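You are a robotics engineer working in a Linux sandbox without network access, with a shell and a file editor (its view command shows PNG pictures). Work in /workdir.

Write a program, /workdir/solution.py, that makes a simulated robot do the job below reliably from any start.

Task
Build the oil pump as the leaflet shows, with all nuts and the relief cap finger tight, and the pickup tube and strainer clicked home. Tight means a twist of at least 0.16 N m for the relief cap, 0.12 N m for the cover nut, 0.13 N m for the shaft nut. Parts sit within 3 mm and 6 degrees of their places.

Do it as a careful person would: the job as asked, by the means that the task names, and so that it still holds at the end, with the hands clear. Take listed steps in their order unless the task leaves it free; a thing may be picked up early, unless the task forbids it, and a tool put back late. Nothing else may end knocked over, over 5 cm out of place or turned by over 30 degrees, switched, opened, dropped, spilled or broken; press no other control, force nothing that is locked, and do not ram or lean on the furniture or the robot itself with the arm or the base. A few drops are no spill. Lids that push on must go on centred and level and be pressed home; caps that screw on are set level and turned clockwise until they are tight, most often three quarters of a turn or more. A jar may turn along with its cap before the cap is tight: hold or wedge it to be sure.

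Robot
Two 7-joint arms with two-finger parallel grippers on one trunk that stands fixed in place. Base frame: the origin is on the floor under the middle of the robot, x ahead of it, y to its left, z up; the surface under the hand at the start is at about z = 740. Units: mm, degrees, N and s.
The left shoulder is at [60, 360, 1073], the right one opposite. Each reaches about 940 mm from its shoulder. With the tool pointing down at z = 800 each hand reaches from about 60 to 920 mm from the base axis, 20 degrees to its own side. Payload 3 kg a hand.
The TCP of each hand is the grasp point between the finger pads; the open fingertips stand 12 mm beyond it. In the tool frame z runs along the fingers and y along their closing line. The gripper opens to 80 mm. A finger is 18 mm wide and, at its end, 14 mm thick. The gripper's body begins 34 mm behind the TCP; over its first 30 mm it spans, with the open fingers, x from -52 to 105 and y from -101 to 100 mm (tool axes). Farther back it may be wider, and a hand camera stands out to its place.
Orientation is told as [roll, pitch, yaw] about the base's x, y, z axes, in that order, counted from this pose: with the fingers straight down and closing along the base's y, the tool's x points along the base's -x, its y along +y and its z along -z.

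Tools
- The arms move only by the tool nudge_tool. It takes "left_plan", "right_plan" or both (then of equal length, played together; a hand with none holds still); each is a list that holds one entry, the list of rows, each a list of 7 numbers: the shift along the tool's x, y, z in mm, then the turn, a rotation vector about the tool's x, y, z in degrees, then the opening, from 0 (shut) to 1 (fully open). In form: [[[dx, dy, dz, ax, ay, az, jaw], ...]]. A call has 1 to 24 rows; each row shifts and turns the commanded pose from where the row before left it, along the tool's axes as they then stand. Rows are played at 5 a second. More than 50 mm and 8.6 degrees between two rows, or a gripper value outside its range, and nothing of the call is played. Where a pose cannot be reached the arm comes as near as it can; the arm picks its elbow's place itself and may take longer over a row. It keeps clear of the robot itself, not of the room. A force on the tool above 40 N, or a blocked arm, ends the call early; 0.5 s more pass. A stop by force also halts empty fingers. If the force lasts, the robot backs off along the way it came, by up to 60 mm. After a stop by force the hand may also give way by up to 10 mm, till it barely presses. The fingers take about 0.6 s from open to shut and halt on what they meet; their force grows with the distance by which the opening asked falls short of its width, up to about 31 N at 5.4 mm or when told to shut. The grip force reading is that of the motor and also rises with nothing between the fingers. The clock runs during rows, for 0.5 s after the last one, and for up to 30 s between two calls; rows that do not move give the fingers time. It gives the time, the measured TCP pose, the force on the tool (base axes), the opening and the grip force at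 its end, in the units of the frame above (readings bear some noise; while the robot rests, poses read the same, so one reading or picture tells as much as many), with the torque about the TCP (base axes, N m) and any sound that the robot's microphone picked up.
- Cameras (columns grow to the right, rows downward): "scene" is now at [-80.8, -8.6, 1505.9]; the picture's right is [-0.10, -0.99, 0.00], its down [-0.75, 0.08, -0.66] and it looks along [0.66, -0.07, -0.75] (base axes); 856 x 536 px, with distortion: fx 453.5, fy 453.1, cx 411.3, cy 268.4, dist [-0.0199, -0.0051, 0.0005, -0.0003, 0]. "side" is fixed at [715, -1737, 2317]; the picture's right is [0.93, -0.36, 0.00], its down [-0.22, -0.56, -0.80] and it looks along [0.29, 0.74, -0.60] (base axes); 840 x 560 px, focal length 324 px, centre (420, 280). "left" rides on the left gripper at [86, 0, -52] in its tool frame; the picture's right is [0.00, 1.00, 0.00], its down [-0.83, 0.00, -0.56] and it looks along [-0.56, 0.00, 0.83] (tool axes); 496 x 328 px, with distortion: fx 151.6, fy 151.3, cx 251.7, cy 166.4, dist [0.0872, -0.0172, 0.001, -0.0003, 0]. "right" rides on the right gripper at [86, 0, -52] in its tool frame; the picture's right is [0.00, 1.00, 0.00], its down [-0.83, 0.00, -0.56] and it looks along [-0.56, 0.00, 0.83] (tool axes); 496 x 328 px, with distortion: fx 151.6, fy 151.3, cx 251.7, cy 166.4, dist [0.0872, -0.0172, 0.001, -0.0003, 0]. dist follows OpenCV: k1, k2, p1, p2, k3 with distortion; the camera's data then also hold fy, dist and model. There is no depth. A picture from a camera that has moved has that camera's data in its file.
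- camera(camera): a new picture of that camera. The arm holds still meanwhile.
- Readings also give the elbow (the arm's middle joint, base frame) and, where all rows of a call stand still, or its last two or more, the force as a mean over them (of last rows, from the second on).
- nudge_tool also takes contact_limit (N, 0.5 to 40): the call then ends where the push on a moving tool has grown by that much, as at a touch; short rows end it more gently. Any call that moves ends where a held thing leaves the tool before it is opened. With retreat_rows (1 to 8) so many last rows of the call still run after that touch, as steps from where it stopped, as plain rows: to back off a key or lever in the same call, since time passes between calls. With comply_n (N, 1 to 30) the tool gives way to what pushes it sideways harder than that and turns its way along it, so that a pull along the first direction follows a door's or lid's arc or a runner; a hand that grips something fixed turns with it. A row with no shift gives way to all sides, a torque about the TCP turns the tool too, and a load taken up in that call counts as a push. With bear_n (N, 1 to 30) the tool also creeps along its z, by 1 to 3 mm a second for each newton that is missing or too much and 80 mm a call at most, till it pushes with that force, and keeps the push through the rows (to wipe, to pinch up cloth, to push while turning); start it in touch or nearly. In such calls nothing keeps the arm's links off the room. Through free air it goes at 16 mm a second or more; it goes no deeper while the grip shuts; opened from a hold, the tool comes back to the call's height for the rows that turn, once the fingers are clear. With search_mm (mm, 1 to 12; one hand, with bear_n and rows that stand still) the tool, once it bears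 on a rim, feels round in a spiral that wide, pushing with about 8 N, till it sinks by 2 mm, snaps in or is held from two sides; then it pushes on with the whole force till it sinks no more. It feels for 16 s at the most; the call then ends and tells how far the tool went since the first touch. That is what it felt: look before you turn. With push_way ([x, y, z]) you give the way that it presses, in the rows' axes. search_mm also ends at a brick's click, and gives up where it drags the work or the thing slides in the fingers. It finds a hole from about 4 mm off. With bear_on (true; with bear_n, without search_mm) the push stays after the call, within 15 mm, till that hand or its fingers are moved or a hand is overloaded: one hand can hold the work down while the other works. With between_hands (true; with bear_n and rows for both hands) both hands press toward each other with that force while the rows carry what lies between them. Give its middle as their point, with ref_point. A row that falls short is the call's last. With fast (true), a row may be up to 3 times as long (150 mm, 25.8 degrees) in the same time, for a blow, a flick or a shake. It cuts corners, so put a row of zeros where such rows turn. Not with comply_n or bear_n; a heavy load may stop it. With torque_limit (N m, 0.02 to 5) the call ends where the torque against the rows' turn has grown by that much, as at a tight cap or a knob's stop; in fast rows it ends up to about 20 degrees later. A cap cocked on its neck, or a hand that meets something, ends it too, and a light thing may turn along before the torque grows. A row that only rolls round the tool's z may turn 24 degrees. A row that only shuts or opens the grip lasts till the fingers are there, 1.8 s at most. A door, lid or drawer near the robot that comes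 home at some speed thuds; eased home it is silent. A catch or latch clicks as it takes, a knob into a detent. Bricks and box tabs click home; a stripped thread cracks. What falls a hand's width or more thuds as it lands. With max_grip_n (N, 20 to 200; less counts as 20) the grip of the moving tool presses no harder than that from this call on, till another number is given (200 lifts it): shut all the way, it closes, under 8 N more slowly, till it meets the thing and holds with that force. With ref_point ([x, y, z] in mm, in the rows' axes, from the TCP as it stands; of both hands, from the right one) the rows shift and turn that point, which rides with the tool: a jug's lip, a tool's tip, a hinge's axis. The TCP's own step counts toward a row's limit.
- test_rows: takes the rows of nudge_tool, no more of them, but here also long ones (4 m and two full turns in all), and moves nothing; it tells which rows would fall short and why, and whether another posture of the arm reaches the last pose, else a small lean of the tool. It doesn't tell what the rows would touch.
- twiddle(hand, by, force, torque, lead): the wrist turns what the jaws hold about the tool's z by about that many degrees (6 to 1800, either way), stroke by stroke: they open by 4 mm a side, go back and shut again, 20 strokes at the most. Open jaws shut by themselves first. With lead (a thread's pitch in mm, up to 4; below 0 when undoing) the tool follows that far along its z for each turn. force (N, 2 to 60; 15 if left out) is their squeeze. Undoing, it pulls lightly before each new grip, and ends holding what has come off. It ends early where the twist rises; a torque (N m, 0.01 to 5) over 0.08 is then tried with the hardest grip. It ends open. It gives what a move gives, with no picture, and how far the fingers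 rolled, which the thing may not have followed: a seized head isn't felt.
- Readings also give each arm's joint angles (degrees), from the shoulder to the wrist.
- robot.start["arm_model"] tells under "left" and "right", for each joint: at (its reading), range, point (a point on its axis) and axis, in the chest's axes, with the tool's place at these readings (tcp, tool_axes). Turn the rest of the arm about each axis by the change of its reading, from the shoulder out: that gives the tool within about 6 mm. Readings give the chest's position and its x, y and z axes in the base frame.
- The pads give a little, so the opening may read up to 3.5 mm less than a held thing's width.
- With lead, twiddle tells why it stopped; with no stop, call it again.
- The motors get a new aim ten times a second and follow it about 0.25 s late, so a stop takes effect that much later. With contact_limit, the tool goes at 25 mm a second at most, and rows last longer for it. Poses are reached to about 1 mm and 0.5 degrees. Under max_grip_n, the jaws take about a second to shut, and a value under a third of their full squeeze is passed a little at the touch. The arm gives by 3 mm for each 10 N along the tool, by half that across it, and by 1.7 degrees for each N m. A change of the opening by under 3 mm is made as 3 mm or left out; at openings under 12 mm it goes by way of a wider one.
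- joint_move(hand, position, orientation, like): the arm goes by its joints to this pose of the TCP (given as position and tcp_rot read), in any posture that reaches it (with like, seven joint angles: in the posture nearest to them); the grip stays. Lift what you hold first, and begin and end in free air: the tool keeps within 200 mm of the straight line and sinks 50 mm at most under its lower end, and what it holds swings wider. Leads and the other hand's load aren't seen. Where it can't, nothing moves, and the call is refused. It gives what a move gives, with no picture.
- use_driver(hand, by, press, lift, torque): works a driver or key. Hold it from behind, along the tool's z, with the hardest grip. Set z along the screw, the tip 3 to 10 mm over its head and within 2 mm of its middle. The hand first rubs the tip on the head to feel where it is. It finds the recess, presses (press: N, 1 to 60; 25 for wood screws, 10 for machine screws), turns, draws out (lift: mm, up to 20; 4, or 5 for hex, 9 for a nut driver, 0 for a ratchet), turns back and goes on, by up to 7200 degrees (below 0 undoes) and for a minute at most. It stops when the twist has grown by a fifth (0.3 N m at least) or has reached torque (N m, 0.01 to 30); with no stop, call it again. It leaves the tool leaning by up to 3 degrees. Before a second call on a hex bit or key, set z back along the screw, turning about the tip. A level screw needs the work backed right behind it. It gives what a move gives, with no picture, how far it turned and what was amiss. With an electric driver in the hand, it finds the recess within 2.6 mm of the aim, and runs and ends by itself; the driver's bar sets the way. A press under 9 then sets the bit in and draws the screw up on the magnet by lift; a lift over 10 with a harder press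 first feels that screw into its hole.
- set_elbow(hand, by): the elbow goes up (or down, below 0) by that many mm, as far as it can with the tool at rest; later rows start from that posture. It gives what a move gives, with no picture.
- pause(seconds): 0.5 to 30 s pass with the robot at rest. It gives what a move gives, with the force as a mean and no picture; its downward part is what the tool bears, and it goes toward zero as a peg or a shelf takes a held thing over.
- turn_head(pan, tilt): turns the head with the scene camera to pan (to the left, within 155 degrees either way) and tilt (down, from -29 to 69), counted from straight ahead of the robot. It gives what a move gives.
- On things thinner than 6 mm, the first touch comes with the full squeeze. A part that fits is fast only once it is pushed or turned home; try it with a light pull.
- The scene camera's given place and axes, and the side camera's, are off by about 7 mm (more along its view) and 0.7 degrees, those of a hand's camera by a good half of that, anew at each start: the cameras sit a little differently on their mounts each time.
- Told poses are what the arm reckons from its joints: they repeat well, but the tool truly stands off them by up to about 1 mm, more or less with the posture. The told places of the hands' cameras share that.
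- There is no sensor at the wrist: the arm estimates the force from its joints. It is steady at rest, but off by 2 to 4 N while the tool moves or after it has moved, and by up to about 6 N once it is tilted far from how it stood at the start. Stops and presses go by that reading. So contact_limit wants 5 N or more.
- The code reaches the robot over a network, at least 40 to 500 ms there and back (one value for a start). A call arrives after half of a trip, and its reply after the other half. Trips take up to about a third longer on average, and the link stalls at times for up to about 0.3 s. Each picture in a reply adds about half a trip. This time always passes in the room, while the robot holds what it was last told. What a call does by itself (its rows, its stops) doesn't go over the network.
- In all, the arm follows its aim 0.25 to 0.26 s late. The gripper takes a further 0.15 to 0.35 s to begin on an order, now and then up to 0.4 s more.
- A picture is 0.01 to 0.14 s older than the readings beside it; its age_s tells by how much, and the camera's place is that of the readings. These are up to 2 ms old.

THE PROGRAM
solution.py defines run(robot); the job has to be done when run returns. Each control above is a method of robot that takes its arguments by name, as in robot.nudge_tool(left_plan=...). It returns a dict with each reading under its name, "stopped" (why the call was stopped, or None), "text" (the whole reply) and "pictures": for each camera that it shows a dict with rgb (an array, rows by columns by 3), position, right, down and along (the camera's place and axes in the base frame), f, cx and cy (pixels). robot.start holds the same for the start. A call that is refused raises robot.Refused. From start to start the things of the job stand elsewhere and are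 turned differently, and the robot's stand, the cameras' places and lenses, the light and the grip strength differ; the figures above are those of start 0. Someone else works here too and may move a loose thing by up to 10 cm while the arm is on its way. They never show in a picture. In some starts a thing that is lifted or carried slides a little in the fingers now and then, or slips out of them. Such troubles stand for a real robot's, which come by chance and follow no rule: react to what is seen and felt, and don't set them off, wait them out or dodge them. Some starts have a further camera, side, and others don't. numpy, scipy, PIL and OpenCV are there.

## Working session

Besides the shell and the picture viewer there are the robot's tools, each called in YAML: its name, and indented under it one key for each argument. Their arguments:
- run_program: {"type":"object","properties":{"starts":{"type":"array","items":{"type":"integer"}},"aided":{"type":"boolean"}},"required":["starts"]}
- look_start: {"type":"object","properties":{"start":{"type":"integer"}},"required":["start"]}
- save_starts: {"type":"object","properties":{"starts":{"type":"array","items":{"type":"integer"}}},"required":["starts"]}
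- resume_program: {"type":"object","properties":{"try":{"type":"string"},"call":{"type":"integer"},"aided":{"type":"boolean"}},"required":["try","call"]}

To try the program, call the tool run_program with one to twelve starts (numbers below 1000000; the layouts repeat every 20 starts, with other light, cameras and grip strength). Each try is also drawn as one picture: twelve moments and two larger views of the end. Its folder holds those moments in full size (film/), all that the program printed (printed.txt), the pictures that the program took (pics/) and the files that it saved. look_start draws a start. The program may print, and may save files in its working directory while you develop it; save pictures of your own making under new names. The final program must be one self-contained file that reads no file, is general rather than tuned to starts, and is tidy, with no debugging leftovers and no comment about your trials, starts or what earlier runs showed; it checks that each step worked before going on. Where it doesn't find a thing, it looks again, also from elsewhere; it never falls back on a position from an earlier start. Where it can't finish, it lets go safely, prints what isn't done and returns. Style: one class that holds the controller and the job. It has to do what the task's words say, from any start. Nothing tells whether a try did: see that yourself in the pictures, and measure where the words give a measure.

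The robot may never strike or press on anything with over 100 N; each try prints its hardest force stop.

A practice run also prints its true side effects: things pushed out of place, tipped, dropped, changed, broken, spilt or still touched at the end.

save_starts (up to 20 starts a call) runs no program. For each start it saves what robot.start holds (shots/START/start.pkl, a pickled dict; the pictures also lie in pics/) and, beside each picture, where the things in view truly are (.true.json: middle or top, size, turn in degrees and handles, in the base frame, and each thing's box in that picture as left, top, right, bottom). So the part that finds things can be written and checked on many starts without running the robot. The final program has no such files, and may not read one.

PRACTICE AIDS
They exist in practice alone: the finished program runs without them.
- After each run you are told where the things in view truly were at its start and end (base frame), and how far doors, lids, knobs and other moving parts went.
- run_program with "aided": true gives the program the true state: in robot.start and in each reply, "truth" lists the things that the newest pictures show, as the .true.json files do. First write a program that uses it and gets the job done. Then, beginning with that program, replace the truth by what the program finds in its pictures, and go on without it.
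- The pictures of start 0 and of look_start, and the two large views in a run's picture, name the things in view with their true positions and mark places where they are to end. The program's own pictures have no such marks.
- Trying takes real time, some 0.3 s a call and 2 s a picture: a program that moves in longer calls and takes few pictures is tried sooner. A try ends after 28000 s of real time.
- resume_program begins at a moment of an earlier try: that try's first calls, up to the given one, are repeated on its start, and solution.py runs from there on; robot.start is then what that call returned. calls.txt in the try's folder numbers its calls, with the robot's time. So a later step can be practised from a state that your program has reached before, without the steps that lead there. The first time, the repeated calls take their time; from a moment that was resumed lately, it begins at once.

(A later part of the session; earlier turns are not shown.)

run_program:
  starts: [61,83,66,71]
  aided: true

```text
start 61: the program ran to its end; ended at 1872 s after 750 calls; force stops 2, the hardest at 40 N; side effects: none; picture: runs/025_start61/film.png
truly, at the start (base frame, mm): oil pump body middle [600.0, -132.0, 772.0], turned 2.0 degrees; dowel middle [530.0, 210.0, 765.0], turned -97.0 degrees; dowel middle [524.0, 161.0, 765.0], turned -97.0 degrees; long-shaft gear middle [668.0, 272.0, 790.0], turned -14.0 degrees; short-shaft gear middle [672.0, 62.0, 759.0], turned 82.0 degrees; relief plunger middle [700.0, 145.0, 753.0], turned -111.0 degrees; relief spring middle [497.0, -11.0, 758.0], turned 120.0 degrees; pump cover middle [645.0, -407.0, 752.0], turned -175.0 degrees; flanged bush middle [426.0, 211.0, 752.0], turned 115.0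 degrees; flanged bush middle [748.0, -119.0, 752.0], turned 40.0 degrees; drive gear middle [427.0, -111.0, 750.0], turned -23.0 degrees; relief cap middle [427.0, 71.0, 755.0], turned -34.0 degrees; cover nut middle [553.0, -253.0, 745.0], turned -34.0 degrees; cover nut middle [524.0, -333.0, 745.0], turned 11.0 degrees; cover nut middle [411.0, -205.0, 745.0], turned -146.0 degrees; cover nut middle [517.0, -380.0, 745.0], turned -75.0 degrees
truly, at the end (base frame, mm): oil pump body middle [599.0, -132.0, 772.0], turned 3.0 degrees; dowel middle [522.0, -136.0, 775.0], turned -93.0 degrees; long-shaft gear middle [558.0, -135.0, 795.0], turned 134.0 degrees; short-shaft gear middle [594.0, -133.0, 778.0], turned -145.0 degrees; pump cover middle [576.0, -133.0, 792.0], turned 3.0 degrees; flanged bush middle [558.0, -134.0, 799.0], turned 105.0 degrees; flanged bush middle [594.0, -133.0, 799.0], turned 37.0 degrees; drive gear middle [558.0, -135.0, 822.0], turned 129.0 degrees; relief cap middle [673.0, -128.0, 796.0], turned -26.0 degrees; cover nut middle [635.0, -169.0, 796.0], turned 41.0 degrees; cover nut middle [517.0, -98.0, 796.0], turned 41.0 degrees; cover nut middle [631.0, -91.0, 796.0], turned -174.0 degrees; cover nut middle [521.0, -175.0, 796.0], turned -67.0 degrees; shaft nut middle [558.0, -135.0, 837.0], turned -163.0 degrees; pickup tube middle [589.0, -100.0, 832.0], turned -106.0 degrees; strainer middle [589.0, -100.0, 870.0], turned 9.0 degrees
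survey t137 n19 grip [('rack', 0, 0.39), ('short gear', 113, 0.67)]
  #112 set down short gear 90
  #122 set down short gear 0.0
cover: it did not go in
  #239 recover right
  #240 set down cover 0
cover: the right arm did not arrive: stopped in row 2 (right hand): the force on the tool passed its limit at 40 N (the readings are from after the stop); the commanded pose is now the measured one
  #242 search False
cover: the right arm did not arrive: stopped in row 9 (right hand): the held thing left the tool; the commanded pose is now the measured one
  #243 recover right
cover: it slipped out of the fingers
  #244 search [733, -232, 917]
   found [('cover', [693, -300, 752], 0, 0.77)]
  #383 SLID cover nut tool [-0.1, 0.1, 3.0] tilt 1
recheck 0.15/18.2 0.13/18.2 0.23/19.0
  #748 proud strainer 1.6
The pump is built.
feels cover!229 cover cover!233 cover!235 cover!237 cover!239 nut drive gear!637 tube strainer
end t1872 cpu113 calls750

start 83: the program ran to its end; ended at 1498 s after 722 calls; force stops 3, the hardest at 40 N; side effects: none; picture: runs/025_start83/film.png
truly, at the start (base frame, mm): oil pump body middle [565.0, -64.0, 772.0], turned -179.0 degrees; dowel middle [649.0, 303.0, 765.0], turned -87.0 degrees; dowel middle [652.0, 253.0, 765.0], turned -87.0 degrees; long-shaft gear middle [583.0, 68.0, 790.0], turned 115.0 degrees; short-shaft gear middle [493.0, 122.0, 773.0], turned -108.0 degrees; relief plunger middle [573.0, 135.0, 753.0], turned 139.0 degrees; relief spring middle [679.0, 29.0, 758.0], turned 111.0 degrees; pump cover middle [760.0, -169.0, 752.0], turned 99.0 degrees; flanged bush middle [526.0, 332.0, 752.0], turned -51.0 degrees; flanged bush middle [551.0, 398.0, 752.0], turned 34.0 degrees; drive gear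 middle [605.0, -192.0, 750.0], turned 54.0 degrees; relief cap middle [728.0, -13.0, 755.0], turned 107.0 degrees; cover nut middle [559.0, -315.0, 745.0], turned -145.0 degrees; cover nut middle [774.0, -291.0, 745.0], turned 150.0 degrees; cover nut middle [498.0, -276.0, 745.0], turned 41.0 degrees; cover nut middle [674.0, -281.0, 745.0], turned 138.0 degrees
truly, at the end (base frame, mm): oil pump body middle [564.0, -65.0, 772.0], turned -179.0 degrees; dowel middle [532.0, -56.0, 775.0], turned -81.0 degrees; pump cover middle [586.0, -65.0, 792.0], turned -179.0 degrees; flanged bush middle [604.0, -65.0, 799.0], turned -78.0 degrees; flanged bush middle [569.0, -65.0, 799.0], turned -65.0 degrees; drive gear middle [604.0, -65.0, 822.0], turned 40.0 degrees; relief cap middle [490.0, -66.0, 796.0], turned -18.0 degrees; cover nut middle [644.0, -103.0, 796.0], turned -145.0 degrees; cover nut middle [529.0, -26.0, 796.0], turned 155.0 degrees; cover nut middle [643.0, -25.0, 796.0], turned 45.0 degrees; cover nut middle [530.0, -104.0, 796.0], turned 121.0 degrees; shaft nut middle [604.0, -65.0, 837.0], turned -22.0 degrees; pickup tube middle [572.0, -98.0, 832.0], turned -106.0 degrees; strainer middle [572.0, -98.0, 870.0], turned -18.0 degrees; turbine shaft middle [510.0, -850.0, 836.0], turned -90.0 degrees; shaft stand middle [510.0, -850.0, 750.0], turned -90.0 degrees
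survey t114 n19 grip []
  #111 SLID short gear tool [2.0, 0.7, 0.8] tilt 0
recheck 0.06/20.9 0.09/20.9 0.13/20.9 -0.07/20.2 -0.08/18.4 -0.02/18.4 0.04/18.4
  #720 proud strainer 2.1
The pump is built.
feels cover bush tube strainer
end t1498 cpu108 calls722

start 66: the program ran to its end; ended at 2611 s after 1251 calls; force stops 0; side effects: none; picture: runs/025_start66/film.png
truly, at the start (base frame, mm): oil pump body middle [614.0, -53.0, 772.0], turned -89.0 degrees; dowel middle [630.0, 322.0, 765.0], turned -96.0 degrees; dowel middle [624.0, 272.0, 765.0], turned -96.0 degrees; long-shaft gear middle [518.0, 166.0, 790.0], turned 126.0 degrees; short-shaft gear middle [738.0, -55.0, 773.0], turned -16.0 degrees; relief plunger middle [758.0, 133.0, 753.0], turned -24.0 degrees; relief spring middle [507.0, -126.0, 758.0], turned -81.0 degrees; pump cover middle [673.0, -298.0, 752.0], turned -178.0 degrees; flanged bush middle [467.0, 244.0, 752.0], turned 125.0 degrees; flanged bush middle [549.0, 78.0, 752.0], turned -138.0 degrees; drive gear middle [758.0, -163.0, 750.0], turned -63.0 degrees; relief cap middle [857.0, 294.0, 755.0], turned 128.0 degrees; cover nut middle [469.0, 28.0, 745.0], turned -40.0 degrees; cover nut middle [443.0, -22.0, 745.0], turned -133.0 degrees; cover nut middle [645.0, -469.0, 745.0], turned -164.0 degrees; cover nut middle [464.0, -182.0, 745.0], turned 132.0 degrees
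truly, at the end (base frame, mm): oil pump body middle [614.0, -53.0, 772.0], turned -90.0 degrees; dowel middle [614.0, 25.0, 775.0], turned -66.0 degrees; long-shaft gear middle [613.0, -12.0, 795.0], turned 70.0 degrees; short-shaft gear middle [613.0, -48.0, 778.0], turned 19.0 degrees; pump cover middle [614.0, -29.0, 792.0], turned -90.0 degrees; flanged bush middle [613.0, -47.0, 799.0], turned 172.0 degrees; drive gear middle [613.0, -12.0, 822.0], turned -114.0 degrees; relief cap middle [614.0, -127.0, 796.0], turned 70.0 degrees; cover nut middle [575.0, -87.0, 796.0], turned 8.0 degrees; cover nut middle [652.0, 27.0, 796.0], turned -171.0 degrees; cover nut middle [574.0, 27.0, 796.0], turned -100.0 degrees; cover nut middle [653.0, -87.0, 796.0], turned 154.0 degrees; shaft nut middle [613.0, -12.0, 838.0], turned 21.0 degrees; pickup tube middle [647.0, -44.0, 832.0], turned 169.0 degrees; strainer middle [647.0, -44.0, 870.0], turned 30.0 degrees; turbine shaft middle [510.0, -850.0, 836.0], turned -90.0 degrees
survey t152 n19 grip []
  #173 set down relief cap 0.0
  #241 SLID bush tool [-0.7, 0.1, 0.0] tilt 3
  #273 SLID cover nut tool [-0.4, 0.3, 3.7] tilt 0
cover nut: row 2 steps farther than a row can; nothing moved
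  #366 recover right
  #368 take again cover nut
cover nut: it did not get tight
  #662 recover right
  #663 take again cover nut
cover nut: it did not get tight
  #884 recover right
  #885 take again cover nut
  #1008 SLID cover nut tool [-0.4, 0.4, 3.4] tilt 0
  #1146 set down shaft nut 0.0
recheck 0.09/18.5 0.29/18.5
  #1201 hover doubt tube
  #1220 proud tube 1.2
  #1249 proud strainer 1.4
The pump is built.
feels plunger nut nut nut tube strainer
end t2610 cpu87 calls1250

start 71: the program ran to its end; ended at 957 s after 611 calls; force stops 0; side effects: none; picture: runs/025_start71/film.png
truly, at the start (base frame, mm): oil pump body middle [685.0, -114.0, 772.0], turned -78.0 degrees; dowel middle [581.0, 221.0, 765.0], turned -95.0 degrees; dowel middle [576.0, 171.0, 765.0], turned -95.0 degrees; long-shaft gear middle [437.0, 215.0, 790.0], turned -99.0 degrees; short-shaft gear middle [567.0, -114.0, 773.0], turned 112.0 degrees; relief plunger middle [505.0, 227.0, 753.0], turned 97.0 degrees; relief spring middle [768.0, 150.0, 758.0], turned 97.0 degrees; pump cover middle [704.0, -494.0, 752.0], turned 42.0 degrees; flanged bush middle [459.0, -41.0, 752.0], turned 21.0 degrees; flanged bush middle [409.0, -89.0, 752.0], turned 7.0 degrees; drive gear middle [567.0, -309.0, 750.0], turned -160.0 degrees; relief cap middle [438.0, 95.0, 755.0], turned 0.0 degrees; cover nut middle [478.0, -128.0, 745.0], turned 153.0 degrees; cover nut middle [742.0, -286.0, 745.0], turned -120.0 degrees; cover nut middle [687.0, -258.0, 745.0], turned -88.0 degrees; cover nut middle [642.0, -245.0, 745.0], turned -84.0 degrees
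truly, at the end (base frame, mm): oil pump body middle [685.0, -114.0, 772.0], turned -78.0 degrees; dowel middle [682.0, -147.0, 775.0], turned -104.0 degrees; dowel middle [669.0, -39.0, 775.0], turned -53.0 degrees; long-shaft gear middle [676.0, -75.0, 795.0], turned -120.0 degrees; short-shaft gear middle [684.0, -110.0, 778.0], turned 163.0 degrees; relief plunger middle [589.0, 129.0, 767.0], turned 70.0 degrees; relief spring middle [768.0, 150.0, 758.0], turned 97.0 degrees; pump cover middle [704.0, -494.0, 752.0], turned 42.0 degrees; flanged bush middle [459.0, -41.0, 752.0], turned 21.0 degrees; flanged bush middle [409.0, -89.0, 752.0], turned 7.0 degrees; drive gear middle [567.0, -309.0, 750.0], turned -160.0 degrees; relief cap middle [438.0, 95.0, 755.0], turned 0.0 degrees; cover nut middle [478.0, -128.0, 745.0], turned 153.0 degrees; cover nut middle [742.0, -286.0, 745.0], turned -120.0 degrees; cover nut middle [687.0, -258.0, 745.0], turned -88.0 degrees; cover nut middle [642.0, -245.0, 745.0], turned -84.0 degrees
survey t124 n19 grip [('tube', 77.1, 0.44)]
short gear: it is no longer where it was seen
  #105 recover right
  #106 search [566, -114, 773]
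   found [('short gear', [565, -60, 760], 90, 0.54)]
  #121 set down short gear 0.0
plunger: it slipped out of the fingers
  #164 recover right
  #165 search [620, 88, 855]
   found [('tube', [692, 64, 759], 77.1, 0.44)]
plunger: it was not found
  #227 recover right
  #227 search False
   found [('tube', [692, 64, 759], 77.1, 0.44)]
plunger: it was not found
  #282 recover left
  #282 search False
   found [('tube', [692, 64, 759], 77.1, 0.44)]
plunger: it was not found
  #337 recover right
  #337 search False
   found [('tube', [692, 64, 759], 77.1, 0.44)]
plunger: it was not found
  #390 recover left
  #390 search False
   found [('tube', [692, 64, 759], 77.1, 0.44)]
plunger: it was not found
  #446 recover right
  #446 search False
   found [('tube', [692, 64, 759], 77.1, 0.44)]
plunger: it was not found
  #498 recover left
  #498 search False
   found [('tube', [692, 64, 759], 77.1, 0.44)]
plunger: it was not found
  #554 recover right
  #554 search False
   found [('tube', [692, 64, 759], 77.1, 0.44)]
plunger: it was not found
  #610 recover left
Not fitted: plunger, spring, relief cap, cover, bush, bush, cover nut, cover nut, cover nut, cover nut, drive gear, shaft nut, tube, strainer
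feels 
end t957 cpu161 calls611
```

```bash
cd /workdir; ls; wc -l src/*; cat src/10_geom.py src/50_room.py src/60_plan.py
```

```text
dev
mk.sh
pics
runs
shots
solution.py
src
start0
v
   68 src/10_geom.py
  172 src/20_pic.py
   64 src/30_body.py
  292 src/40_parts.py
   82 src/45_close.py
  171 src/50_room.py
  136 src/60_plan.py
  152 src/70_control.py
  109 src/75_find.py
  344 src/80_job.py
 1590 total
"""Builds the oil pump of the leaflet from the parts that lie on the bench.

Lengths are in mm, angles in degrees, forces in N; places are in the robot's base frame
unless a name or comment says otherwise.
"""
import functools
import itertools
from types import SimpleNamespace as Record

import cv2
import numpy as np
from scipy import ndimage
from scipy.spatial import ConvexHull
from scipy.spatial.transform import Rotation

TABLE = 740.0
UP = np.array([0.0, 0.0, 1.0])
HANDS = ("left", "right")


# --------------------------------------------------------------------------- geometry

def turned(vector):
    """The rotation matrix of a rotation vector."""
    return cv2.Rodrigues(np.radians(np.asarray(vector, float)))[0]


def turn_between(a, b):
    """The rotation vector, in the axes of a, that turns orientation a into b."""
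    return Rotation.from_matrix(a.T @ b).as_rotvec(degrees=True)


def about_z(angle):
    return turned([0, 0, angle])


def tool_axes(yaw, pitch=0.0, roll=0.0):
    """The tool's axes as columns. A pitch below 0 swings the fingers away from the camera."""
    return about_z(yaw) @ turned([0, pitch, 0]) @ turned([roll, 0, 0]) @ np.diag([-1.0, 1.0, -1.0])


def heading(angle):
    """Level unit vectors at these angles."""
    a = np.radians(angle)
    return np.stack([np.cos(a), np.sin(a), np.zeros_like(a)], -1)


def bearing(vector):
    return float(np.degrees(np.arctan2(vector[1], vector[0])))


def wrap(angle, period=360.0):
    return (angle + period / 2) % period - period / 2


def apart(a, b):
    """The level distance of two places."""
    return float(np.hypot(a[0] - b[0], a[1] - b[1]))


def at_height(place, z):
    return np.array([place[0], place[1], z], float)


def placed(pose, points):
    """Points given in the frame (x, y, yaw) of a thing, in the base frame."""
    return np.asarray(points, float) @ about_z(pose[2]).T + [pose[0], pose[1], 0.0]


# --------------------------------------------------------------------------- room for the gripper
# A pose of the tool is an array of x, y, z, yaw, pitch and roll. Its yaw follows the wrist beyond a half turn.

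SIDE = {"left": 1, "right": -1}
CAMERA = np.array([86.0, 0.0, -52.0])
HAND_PIECES = [block((-21, -101, -64), (21, 101, -34.5)), block((-33, -101, -110), (33, 101, -50)),
               block((-53, -17, -110), (-21, 17, -44)), block((21, -22, -85), (106, 22, -44)),
               drum(-270, -110, 58, corners=10)]
BODY_PIECES = ([slab(70, 52, 8, TABLE, FACE), drum(TABLE, FACE, 18, x=RELIEF[0]), drum(FACE, 790.1, 12, x=RELIEF[0])]
               + [drum(FACE, 803, 5, x=x, y=y) for x, y in STUDS])


def pose_at(place, yaw, pitch=0.0, roll=0.0):
    return np.array([*place, yaw, pitch, roll], float)


def axes_of(pose):
    return tool_axes(*pose[3:])


def pose_with(place, axes, near=0.0):
    """The pose of a tool with these axes, with the yaw that is nearest to a given one."""
    rest = axes @ tool_axes(0)
    yaw, roll = np.degrees(np.arctan2([rest[1, 0], rest[2, 1]], [rest[0, 0], rest[2, 2]]))
    return pose_at(place, near + wrap(yaw - near), -np.degrees(np.arcsin(np.clip(rest[2, 0], -1, 1))), roll)


def shifted(pose, shift):
    return pose + [*shift, 0, 0, 0]


def lifted(pose, z):
    return pose_at(at_height(pose, z), *pose[3:])


def yawed(pose, angle):
    return pose + [0, 0, 0, angle, 0, 0]


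def steps_along(poses, length, turn):
    """The poses, with so many more between them that no step is longer or turns further than this."""
    path = [poses[0]]
    for a, b in zip(poses, poses[1:]):
        count = max(np.linalg.norm((b - a)[:3]) / length, np.linalg.norm((b - a)[3:]) / turn)
        path += list(np.linspace(a, b, int(np.ceil(count - 1e-9)) + 1)[1:])
    return path


def row_between(a, b, opening):
    return [*axes_of(a).T @ (b - a)[:3], *turn_between(axes_of(a), axes_of(b)), opening / 80]


def shoulder(hand):
    return np.array([60.0, 360.0 * SIDE[hand], 1073.0])


def strain(hand, pose):
    """How awkward a pose is for an arm; infinite where the arm's length or its last joint rule it out."""
    fingers = axes_of(pose)[:, 2]
    out = pose[:3] - 207 * fingers - shoulder(hand)
    stretch = np.hypot(np.linalg.norm(np.cross(out, fingers)) - 88, out @ fingers)
    twist = SIDE[hand] * (pose[3] - bearing(out))
    if not (190 < stretch < 716 and -195 < twist < 105):
        return np.inf
    return float(ramp(stretch, 560, 716) ** 2 + 4 * ramp(stretch, 300, 190) ** 2) + 0.4 * ((twist + 45) / 150) ** 4


def swing(hand, start, goal, pull):
    """Poses on an arc round the shoulder from one pose to another, drawn in by pull where the arm has room."""
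    centre = shoulder(hand)
    ends = [(apart(end, centre) - np.clip(apart(end, centre) - 400, 0, pull), bearing(end[:3] - centre), *end[2:])
            for end in (start, goal)]
    return [np.array([*(centre + reach * heading(angle))[:2], *rest])
            for reach, angle, *rest in np.linspace(*ends, int(abs(ends[0][1] - ends[1][1]) / 25) + 2)]


def finger_pieces(opening, sides=(1, -1)):
    """The fingers in the tool's frame."""
    y = opening / 2
    tip = block((-9, y, -8), (9, y + 14, 12))
    shank = np.vstack([block((-9, y + 4, -6), (9, y + 17, -6)), block((-11, y + 16, -35), (11, y + 33, -35))])
    return [piece * [1, side, 1] for piece in (tip, shank) for side in sides]


def skin(pieces, step):
    """Points about a step apart on the faces of convex pieces."""
    points = list(pieces)
    for piece in pieces:
        for a, b, c in piece[ConvexHull(piece).simplices]:
            count = int(np.ptp([a, b, c], axis=0).max() / step * 1.5) + 1
            u, v = np.array(np.triu_indices(count + 1))[..., None] / count
            points.append(a + v * (b - a) + u * (c - b))
    points = np.vstack(points)
    return points[np.unique(np.rint(points / step), axis=0, return_index=True)[1]]


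FINGER_SKIN = skin(finger_pieces(0, [1]), 3.5)
HAND_SKIN = np.vstack([skin(HAND_PIECES[:4], 8), skin(HAND_PIECES[4:], 25)])


def finger_points(opening):
    finger = FINGER_SKIN + [0, opening / 2, 0]
    return np.vstack([finger, finger * [1, -1, 1]])


def gripper_points(opening):
    return np.vstack([finger_points(opening), HAND_SKIN])


def hull(corners, margin=0.0):
    """A convex obstacle, as its faces and its box."""
    faces = np.unique(ConvexHull(corners).equations.round(5), axis=0) - [0, 0, 0, margin]
    return Record(faces=faces, low=corners.min(0) - margin, high=corners.max(0) + margin)


def solid(corners, margin=0.0):
    """A convex obstacle that reaches down to the bench."""
    return hull(np.vstack([corners, corners * [1, 1, 0] + (TABLE - 20) * UP]), margin)


def gaps(points, pose, solids, horizon=20.0):
    """The gaps, up to the horizon, from points in the tool's frame to each solid and, last, to the bench."""
    points = points @ axes_of(pose).T + pose[:3]
    points = points[np.argsort(points[:, 2])]
    low, high, found = points.min(0) - horizon, points.max(0) + horizon, [horizon]
    for body in solids:
        if (body.low < high).all() and (body.high > low).all():
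            near = points[:np.searchsorted(points[:, 2], body.high[2] + horizon)]
            near = near[((near > body.low - horizon) & (near < body.high + horizon)).all(1)]
            if len(near):
                found.append((near @ body.faces[:, :3].T + body.faces[:, 3]).max(1).min())
    return np.array(found + [points[0, 2] - TABLE])


def crowding(points, pose, solids):
    """How tight the room is at a pose; infinite where something is touched."""
    found = gaps(points, pose, solids)
    return np.inf if found[:-1].min() < 1.5 or found[-1] < 0.5 else float(np.exp((4 - found[:-1]) / 3).sum())


def hide(view, pieces):
    """Marks what convex pieces cover in a picture."""
    covered = np.zeros(view.clear.shape, np.uint8)
    for piece in pieces:
        cv2.fillConvexPoly(covered, cv2.convexHull(project(view, piece).astype(np.int32)), 1)
    view.clear *= 1 - cv2.dilate(covered, np.ones((7, 7), np.uint8))


def hide_gripper(view, opening, load=()):
    """Marks what the gripper and the pieces that it holds cover in its own camera's picture."""
    palm = [block((-21, y, -36), (21, y + 50, -34.5)) for y in range(-100, 100, 50)]
    hide(view, [piece @ view.tool.T + view.tcp for piece in finger_pieces(opening) + palm + list(load)])
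    view.clear[-22:] = 0


def grip_pose(part, yaw, pitch=0.0, roll=0.0):
    """The pose at which the tool takes a part, with the fingertips clear of what it rests on.

    On a lying part the tool rolls about the part's axis.
    """
    axes = turned(roll * part.axes[:, 2]) @ tool_axes(yaw, pitch) if part.tilt % 180 else tool_axes(yaw, pitch, roll)
    place = part.foot + part.axes @ part.kind.hold - PAD * axes[:, 2]
    tips = part.floor + 1.5 if part.tilt else part.foot[2] + part.kind.hold[2] + PAD - 12
    place[2] = max(place[2], tips + np.abs(axes[2]) @ [9, part.kind.opening / 2 + 14, 12])
    return pose_with(place, axes, yaw)


def turns_to(yaw, period):
    """All yaws of the wrist that are a whole number of periods from this one."""
    return wrap(yaw, period) + period * np.arange(-(270 // period) - 1, 270 // period + 2)

# --------------------------------------------------------------------------- where the parts go

def seat(name, place, foot, entry, top=None, period=10, sweeps=(0,), keyed=0.0, drop=0.0, thread=0.0, twist=0.0,
         clicks=False):
    """A part's place in the body's frame.

    foot, entry, top: the heights of its foot when it is home, where the fit begins and over all that it must pass.
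    period: the turn between two ways to put it in. sweeps: the clockwise turns for which the hand wants room.
    keyed: the height of its foot at which it goes further only if it is turned the right way.
    drop: how far it sinks by itself. thread: how far it is screwed down, to a twist (N m).
    """
    pieces = [piece + [*place, foot] for piece in KINDS[name].shape]
    return Record(name=name, place=place, foot=foot, entry=entry, top=top or entry, period=period, sweeps=sweeps,
                  keyed=keyed, drop=drop, thread=thread, twist=twist, clicks=clicks, pieces=pieces)


PITCH = 1.5
BULKY = ("cover", "tube", "strainer")  # in the hand, these hide the pump from its camera
SCREWED = {"period": 5, "sweeps": (240, 180, 120, 60)}
SEATS = [
    *(seat("dowel", place, 754, FACE) for place in DOWEL_HOLES),
    seat("short gear", SHORT_SHAFT, 745, 772.3, FACE),
    seat("long gear", LONG_SHAFT, 745, 772.3, FACE, sweeps=(50,), keyed=769),
    seat("plunger", RELIEF, 744, 790.1, drop=30),
    seat("spring", RELIEF, 770, 790.1),
    seat("relief cap", RELIEF, 781, 790.1, 806, thread=6.0, twist=0.16, **SCREWED),
    seat("cover", (0, 0), 780.5, 803, 845, period=360),
    seat("bush", LONG_SHAFT, 786, 830, 845),
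    seat("bush", SHORT_SHAFT, 786, 811),
    *(seat("cover nut", place, 790.4, 803, thread=8.6, twist=0.12, **SCREWED) for place in STUDS),
    seat("drive gear", LONG_SHAFT, 812, 845, sweeps=(200,), keyed=830),
    seat("shaft nut", LONG_SHAFT, 831.6, 845, thread=9.4, twist=0.13, **SCREWED),
    seat("tube", PORT, 791, 808, 822, clicks=True),
    seat("strainer", PORT, 863, 873, clicks=True),
]


def top_of(part):
    return np.vstack(pieces_of(part))[:, 2].max()


def grips(part):
    """The poses at which a part can be taken, each with a cost for its lean."""
    if part.tilt % 180:
        leans = itertools.product(range(-30, 56, 5), (0, -12, 12, -24, 24))
        return [((pitch / 40) ** 2 + abs(roll) / 4, grip_pose(part, yaw, pitch, roll))
                for pitch, roll in leans for yaw in turns_to(part.yaw, 180)]
    leans = itertools.product((0, -8, 8, -16, 16, -26, 26), (0, -5, 5))
    return [(0.3 * abs(pitch) + 1.5 * abs(roll), grip_pose(part, yaw, pitch, roll))
            for pitch, roll in leans for yaw in turns_to(part.yaw, part.kind.flats)]


def in_hand(part, pose):
    """A part in the frame of a tool that has taken it at a pose; the pads set it along and midway between them."""
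    own = axes_of(pose).T @ part.axes
    up = own[:, 2] * [1, 0, 1] / np.linalg.norm(own[::2, 2])
    ahead = np.cross([0, own[1, 1], 0] if part.tilt % 180 else own[:, 1], up)
    ahead /= np.linalg.norm(ahead)
    axes = np.column_stack([ahead, np.cross(up, ahead), up])
    hold = axes_of(pose).T @ (part.foot + part.axes @ part.kind.hold - pose[:3]) * [1, 0, 1]
    return Record(**{**vars(part), "foot": hold - axes @ part.kind.hold, "axes": axes})


def put_pose(held, goal):
    """The tool's pose that brings a held part to a goal."""
    axes = goal.axes @ held.axes.T
    return pose_with(goal.foot - axes @ held.foot, axes)


def swivel(pose, pivot, yaw):
    """A pose turned to another yaw about the upright through a pivot."""
    return pose_at(pivot + about_z(yaw - pose[3]) @ (pose[:3] - pivot), yaw, *pose[4:])


def put_near(held, goal, yaw):
    """The tool's pose, of about this yaw, that brings a held part to a goal."""
    put = put_pose(held, goal)
    return swivel(put, middle_of(goal), yaw + wrap(put[3] - yaw, goal.period))


def goal_for(part, period=10, sweeps=(0,), lean=58.5):
    """Where a part is to be put, but for whole periods of turn; the tool may lean by so much there."""
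    return Record(**vars(part), period=period, sweeps=sweeps, most_lean=lean)


def best_put(hand, held, goal, solids, known):
    """The cost, the pose and the sweep of the best way to bring a held part to a goal; known caches the crowding."""
    first, best = put_pose(held, goal), (np.inf, None, 0)
    if np.abs(first[4:]).max() > goal.most_lean:
        return best
    points = np.vstack([gripper_points(held.kind.release), finger_points(held.kind.width)])
    poses, costs = [swivel(first, middle_of(goal), yaw) for yaw in turns_to(first[3], goal.period)], []
    for pose in poses:
        cost, key = strain(hand, pose), tuple(np.rint(pose))
        if cost < np.inf and key not in known:
            known[key] = crowding(points, pose, solids)
        costs.append(cost + known.get(key, 0.0) + (abs(pose[4]) / 40) ** 2)
    for sweep in goal.sweeps:
        count = sweep // goal.period
        for last in range(count, len(poses)):
            cost = max(costs[last - count:last + 1]) + 120 / (sweep or np.inf)
            best = min(best, (cost, poses[last], sweep), key=lambda way: way[0])
    return best


def plan_move(hands, part, goal, solids):
    """The best way for a hand to take a part and bring it to a goal, or None. solids gives each hand's obstacles."""
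    picks = [(lean + strain(hand, pose), lean, hand, pose) for lean, pose in grips(part) for hand in hands]
    points, own = gripper_points(part.kind.opening), [solid(piece, -3) for piece in pieces_of(part)]
    best, known = Record(cost=np.inf), {}
    for cost, lean, hand, pick in sorted(picks, key=lambda pick: pick[0]):
        if cost >= best.cost:
            break
        cost += crowding(points, pick, solids[hand])
        if cost < best.cost and crowding(HAND_SKIN, pick, own) < np.inf:
            more, put, sweep = best_put(hand, in_hand(part, pick), goal, solids[hand], known)
            cost += more + (0 if put is None else abs(put[3] - pick[3]) / 600)
            if cost < best.cost:
                best = Record(cost=cost, lean=lean, hand=hand, pick=pick, put=put, sweep=sweep, goal=goal)
    return best if best.cost < np.inf else None


def bracing(holder, shaft, yaw, solids):
    """How one hand's shut fingertips, from this yaw, keep the drive gear from turning while the other turns the nut.

    The hands lean apart, so that their wrists have room. Gives the cost and the poses at which both begin.
    """
    turner, axes = HANDS[holder == "left"], tool_axes(yaw, -58)
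    brace = pose_at(at_height(shaft, 822) - 33 * heading(yaw) - 12 * axes[:, 2], yaw, -58)
    start = pose_at(at_height(shaft, 850), wrap(yaw + 180) + 30, -20)
    cost = strain(holder, brace) + sum(crowding(HAND_SKIN, shifted(brace, -back * axes[:, 2]), solids) for back in (0, 25))
    solids = solids + [hull(piece @ axes.T + brace[:3]) for piece in HAND_PIECES + finger_pieces(0)]
    cost += max(strain(turner, pose) + crowding(gripper_points(33), pose, solids)
                for pose in (yawed(start, -turn) for turn in (0, 30, 60)))
    return Record(cost=cost + abs(abs(yaw) - 90) / 10, holder=holder, turner=turner, brace=brace, start=start)
```

```bash
cd /workdir; cat src/70_control.py src/75_find.py
```

```text
# --------------------------------------------------------------------------- the controller and the job

class Mishap(Exception):
    """A step did not work out; it can be tried again."""


class PumpBuilder:
    """Drives the robot and builds the pump."""

    def __init__(self, robot):
        self.robot, self.state = robot, robot.start
        self.aim = {hand: self.pose(hand) for hand in HANDS}
        self.opening = dict.fromkeys(HANDS, 80.0)
        self.mount = {hand: np.zeros(6) for hand in HANDS}
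        self.held = dict.fromkeys(HANDS)
        self.parked, self.rest_angles, self.sounds = set(), {}, ""
        self.body = self.bench = self.lost_at = self.begun = None
        self.walls, self.loose, self.fitted = [], [], []

    # ----------------------------------------------------------------------- moving

    def call(self, control, **arguments):
        """Runs a control that gives readings and returns why it was stopped, if it was."""
        self.state = getattr(self.robot, control)(**arguments)
        self.sounds += str(self.state.get("heard", ""))
        return self.state["stopped"] or ("out of reach" if "out of reach" in self.state["text"] else None)

    def reading(self, hand, name):
        return np.array(self.state[f"{hand}_{name}"], float)

    def pose(self, hand):
        place, (roll, pitch, yaw) = self.reading(hand, "position"), self.reading(hand, "tcp_rot")
        wrist = bearing(place - shoulder(hand)) + SIDE[hand] * self.reading(hand, "joint angles")[6]
        return np.array([*place, wrist + wrap(yaw - wrist), pitch, roll])

    def play(self, hand, legs, step=45.0, turn=8.0, **options):
        """Takes a hand along legs, each a pose and an opening, and returns why it was stopped, if it was.

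        Rows count from the commanded pose, so that is kept as the hand's aim.
        """
        self.parked.discard(hand)
        stops = [(self.aim[hand], None)]
        for goal, opening in legs:
            stops += [(pose, opening) for pose in steps_along([stops[-1][0], goal], step, turn)[1:] or [goal]]
        for first in range(0, len(stops) - 1, 24):
            batch = stops[first:first + 25]
            rows = [row_between(a, b, opening) for (a, _), (b, opening) in zip(batch, batch[1:])]
            stopped = self.call("nudge_tool", **{f"{hand}_plan": [rows]}, **options)
            self.aim[hand], self.opening[hand] = self.pose(hand) if stopped else batch[-1][0], batch[-1][1]
            if self.held[hand] and self.reading(hand, "grip_width") < self.held[hand].kind.width / 2:
                self.lost_at, self.held[hand] = self.pose(hand)[:3], None
                raise Mishap("it slipped out of the fingers")
            if stopped:
                return stopped
        return None

    def move(self, hand, *poses, opening=None, **options):
        opening = self.opening[hand] if opening is None else opening
        corners = steps_along([self.aim[hand], *poses], 1e4, 1e4)
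        return self.play(hand, [(pose, opening) for pose in corners[1:] or corners], **options)

    def shift(self, hand, vector, **options):
        return self.move(hand, shifted(self.aim[hand], vector), **options)

    def lower(self, hand, z):
        """Lowers a hand gently to a height, or till it touches something."""
        return self.move(hand, lifted(self.aim[hand], z), step=2, contact_limit=7)

    def set_jaws(self, hand, opening):
        self.move(hand, opening=opening)

    def pump_pieces(self):
        return [placed(self.body, piece) for piece in BODY_PIECES + [p for seat in self.fitted for p in seat.pieces]]

    def obstacles(self, hand, but=None):
        """The solids that a hand has to keep clear of, among them the other hand at rest."""
        resting = hull(block((200, -440 * SIDE[hand], 985), (400, -680 * SIDE[hand], 1400)))
        return ([resting] + self.walls + [solid(piece) for piece in (self.pump_pieces() if self.body is not None else [])]
                + [solid(piece, 1.5) for part in self.loose if part is not but for piece in pieces_of(part)])

    def outline(self, hand, opening=None):
        """Points on a gripper and on what it holds, in the tool's frame."""
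        if self.held[hand]:
            return np.vstack([gripper_points(self.held[hand].kind.width), skin(pieces_of(self.held[hand]), 6)])
        return gripper_points(max(self.opening[hand], opening or 0))

    def route(self, hand, goal, opening=None):
        """The poses of a short, clear way: up as far as need be, round the shoulder, and down."""
        start, points, solids = self.aim[hand], self.outline(hand, opening), self.obstacles(hand)
        heights = np.arange(min(start[2], goal[2]), 1040, 20)
        if apart(start, goal) > 130 and self.loose:
            solids.append(solid(block((0, -1000, TABLE), (1200, 1000, max(map(top_of, self.loose))))))
        for least, pull, z in itertools.product((10, 2), (0, 70, 160), heights):
            ends = [lifted(end, max(z, end[2])) for end in (start, goal)]
            way = [ends[0], *swing(hand, *ends, pull), ends[1]]
            path = steps_along(way, 20, 10)
            if (all(strain(hand, pose) < np.inf for pose in path if np.abs(pose - start).max() > 10)
                    and all(gaps(points, pose, solids).min() >= least for pose in [path[-1], *path])):
                return [*way, goal]
        return None

    def travel(self, hand, goal, opening=None):
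        """Takes a hand to a pose through free air, once the other hand is at rest."""
        self.park(HANDS[hand == "left"])
        self.follow(hand, self.route(hand, goal, opening), opening)

    def follow(self, hand, way, opening=None):
        stopped = self.move(hand, *way, opening=opening) if way else "no clear way"
        if stopped:
            raise Mishap(f"the {hand} arm did not arrive: {stopped}")
        drift = self.pose(hand)[:3] - self.aim[hand][:3]
        self.aim[hand] = shifted(self.aim[hand], drift if np.linalg.norm(drift) > 3 else drift / 4)
        if abs(self.reading(hand, "joint angles")[2]) > 30 and abs(way[-1][4]) < 10:
            self.call("set_elbow", hand=hand, by=100)

    def park(self, hand):
        """Takes a hand to its side, out of the other's way, and its arm back to its usual posture."""
        if hand in self.parked:
            return
        rest = pose_at((340, 560 * SIDE[hand], 1000), 0)
        self.follow(hand, self.route(hand, rest))
        angles = self.rest_angles.setdefault(hand, self.reading(hand, "joint angles"))
        if np.abs(self.reading(hand, "joint angles") - angles).max() > 20:
            self.call("joint_move", hand=hand, position=rest[:3].tolist(), orientation=[0, 0, 0], like=angles.tolist())
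            self.aim[hand] = rest
        self.parked.add(hand)

    # ----------------------------------------------------------------------- looking

    def look(self, hand):
        pose, load = self.pose(hand), self.held[hand]
        view = make_view(self.robot.camera(camera=hand)["pictures"][hand], axes_of(pose))
        view.tcp, view.hand = pose[:3], hand
        remount(view, self.mount[hand])
        hide_gripper(view, self.reading(hand, "grip_width"), pieces_of(load) if load else ())
        return add_colour_maps(view)

    def look_at(self, hand, place, height, yaw, back=0.0, opening=None):
        """A picture from as near as there is room to this height over a place, this yaw and this far back."""
        self.park(HANDS[hand == "left"])
        points, solids, poses = self.outline(hand, opening), self.obstacles(hand), []
        for turn, further, higher in sorted(itertools.product(range(-270, 271, 15), range(0, 200, 15), range(0, 130, 15)),
                                            key=lambda change: 0.25 * abs(change[0]) + change[1] + 0.9 * change[2]):
            camera = place + (height + higher) * UP - (back + further) * heading(yaw + turn)
            poses.append(pose_at(camera - tool_axes(yaw + turn) @ CAMERA, yaw + turn))
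        clear = (pose for pose in poses if strain(hand, pose) < 1.3 and gaps(points, pose, solids).min() > 11)
        for way in filter(None, (self.route(hand, pose, opening) for pose in itertools.islice(clear, 12))):
            self.follow(hand, way, opening)
            return self.look(hand)
        return None

    def scan(self, places):
        """Pictures of the bench from above these places, each taken by the hand of that side."""
        hands = [HANDS[int(y < -100)] for _, y in places]
        views = [self.look_at(hand, np.array([x, y, TABLE]), 240, -90 * SIDE[hand] * (x > 700))
                 for hand, (x, y) in sorted(zip(hands, places), key=lambda stop: stop[0] in self.parked)]
        return [view for view in views if view]

    def scan_rows(self, rows):
        columns = enumerate((420, 210, 0, -200, -410, -620))
        return self.scan([(x, y) for column, y in columns for x in rows[::(-1) ** column]])

    def map_room(self, views):
        self.bench, (leaflet, *boxes) = map_bench(views)
        self.walls = [solid(leaflet, 3)] + [solid(box, 15) for box in boxes]

    def calibrate_cameras(self, views):
        """Finds the body and, from its gasket, how each hand's camera sits on its mount."""
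        guesses, tried = [find_gasket(view, (600, -100), (330, 450)) for view in views], []
        for _ in range(4):
            for hand in HANDS:
                self.park(hand)
            scene = add_colour_maps(make_view(self.robot.camera(camera="scene")["pictures"]["scene"]))
            guesses.append(find_gasket(scene, (600, -100), (330, 450)))
            self.body = max(guesses, key=lambda guess: guess[1] - sum(apart(guess[0], at) < 30 for at in tried))[0]
            centre, shares = at_height(self.body, FACE), []
            tried.append(centre)
            for hand in sorted(HANDS, key=lambda hand: apart(shoulder(hand), centre)):
                yaw = bearing(centre - shoulder(hand))
                close = [self.look_at(hand, centre, height, yaw + turn, back)
                         for turn, height, back in ((0, 200, 0), (0, 130, 90), (80, 130, 30), (-80, 130, 30))]
                close = [view for view in close if view]
                if not close:
                    break
                start = max((find_gasket(view, centre, (140, 140)) for view in close), key=lambda guess: guess[1])[0]
                self.mount[hand], found, share = calibrate(close, self.body if shares else start)
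                if share < 0.6:
                    break
                self.body = self.body if shares else found
                shares.append(share)
            if len(shares) == len(HANDS):
                return
        raise Mishap("the pump's body was not found")

    def survey(self):
        """Finds the body, the bench's free room and the parts."""
        views = self.scan_rows((300, 450))
        self.map_room(views)
        self.calibrate_cameras(views[1::3])
        for view in views:
            remount(view, self.mount[view.hand])
        views += self.scan_rows((605, 760))
        self.map_room(views)
        self.update_map(views)
        for part in [part for part in self.loose if part.score < 0.42 and part.name != "rack"]:
            self.lose(part)
            self.search()

    def update_map(self, views):
        """Adds to the map those parts that it lacks and that the views show."""
        wanted = ["rack"] + [seat.name for seat in SEATS[len(self.fitted):]]
        for part in self.loose:
            wanted.remove(part.name)
        self.loose = find_parts(views, wanted, self.loose, self.pump_pieces(), self.bench)

    def forget(self, part):
        self.loose = [other for other in self.loose if other is not part]

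    def lose(self, part):
        self.forget(part)
        self.lost_at = middle_of(part)

    def search(self):
        """Looks for what the map lacks, round the place where a part was lost or, failing that, all over the bench."""
        count, near, self.lost_at = len(self.loose), self.lost_at, None
        if near is not None:
            self.update_map(self.scan([near[:2] + way for way in ((-150, 80), (-150, -80), (0, -80), (0, 80))]))
        if len(self.loose) == count:
            views = self.scan_rows((330, 480, 630, 780))
            self.loose = [part for part in self.loose if match_part(views_of(views, part.foot, 4), part, 6).score > 0.25]
            self.update_map(views)

    def inspect(self, hand, part, yaw):
        """A part as it shows from close above; it takes the place of the roughly known one on the map."""
        sort, top = part.kind, at_height(middle_of(part), top_of(part))
        view = self.look_at(hand, top, 70 + 0.7 * sort.radius, yaw, 10 + 0.4 * sort.radius, sort.opening)
        found = refine(view, part) if view else part
        if found.score < 0.3 or apart(middle_of(found), top) > 7:
            self.lose(part)
            raise Mishap("it is no longer where it was seen")
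        self.forget(part)
        self.loose.append(found)
        return found

    def locate_body(self, hand, yaw):
        """Measures where the body stands now, by its gasket or by the cover on it."""
        names = [seat.name for seat in self.fitted]
        for height, turn, reach in ((130, 0, 0), (130, 60, 0), (200, -60, 130), (200, 0, 130)):
            view = self.look_at(hand, at_height(self.body, FACE), height + 70 * ("tube" in names), yaw + turn, 45)
            if view is None:
                continue
            if "cover" in names:
                found, share = covered_pose(view, self.body, reach, self.fitted[names.index("cover") + 1:])
            else:
                found, share = gasket_pose(view, self.body, reach)
            if share > 0.5:
                self.body = found
                return
        raise Mishap("the pump's body was not found")
```

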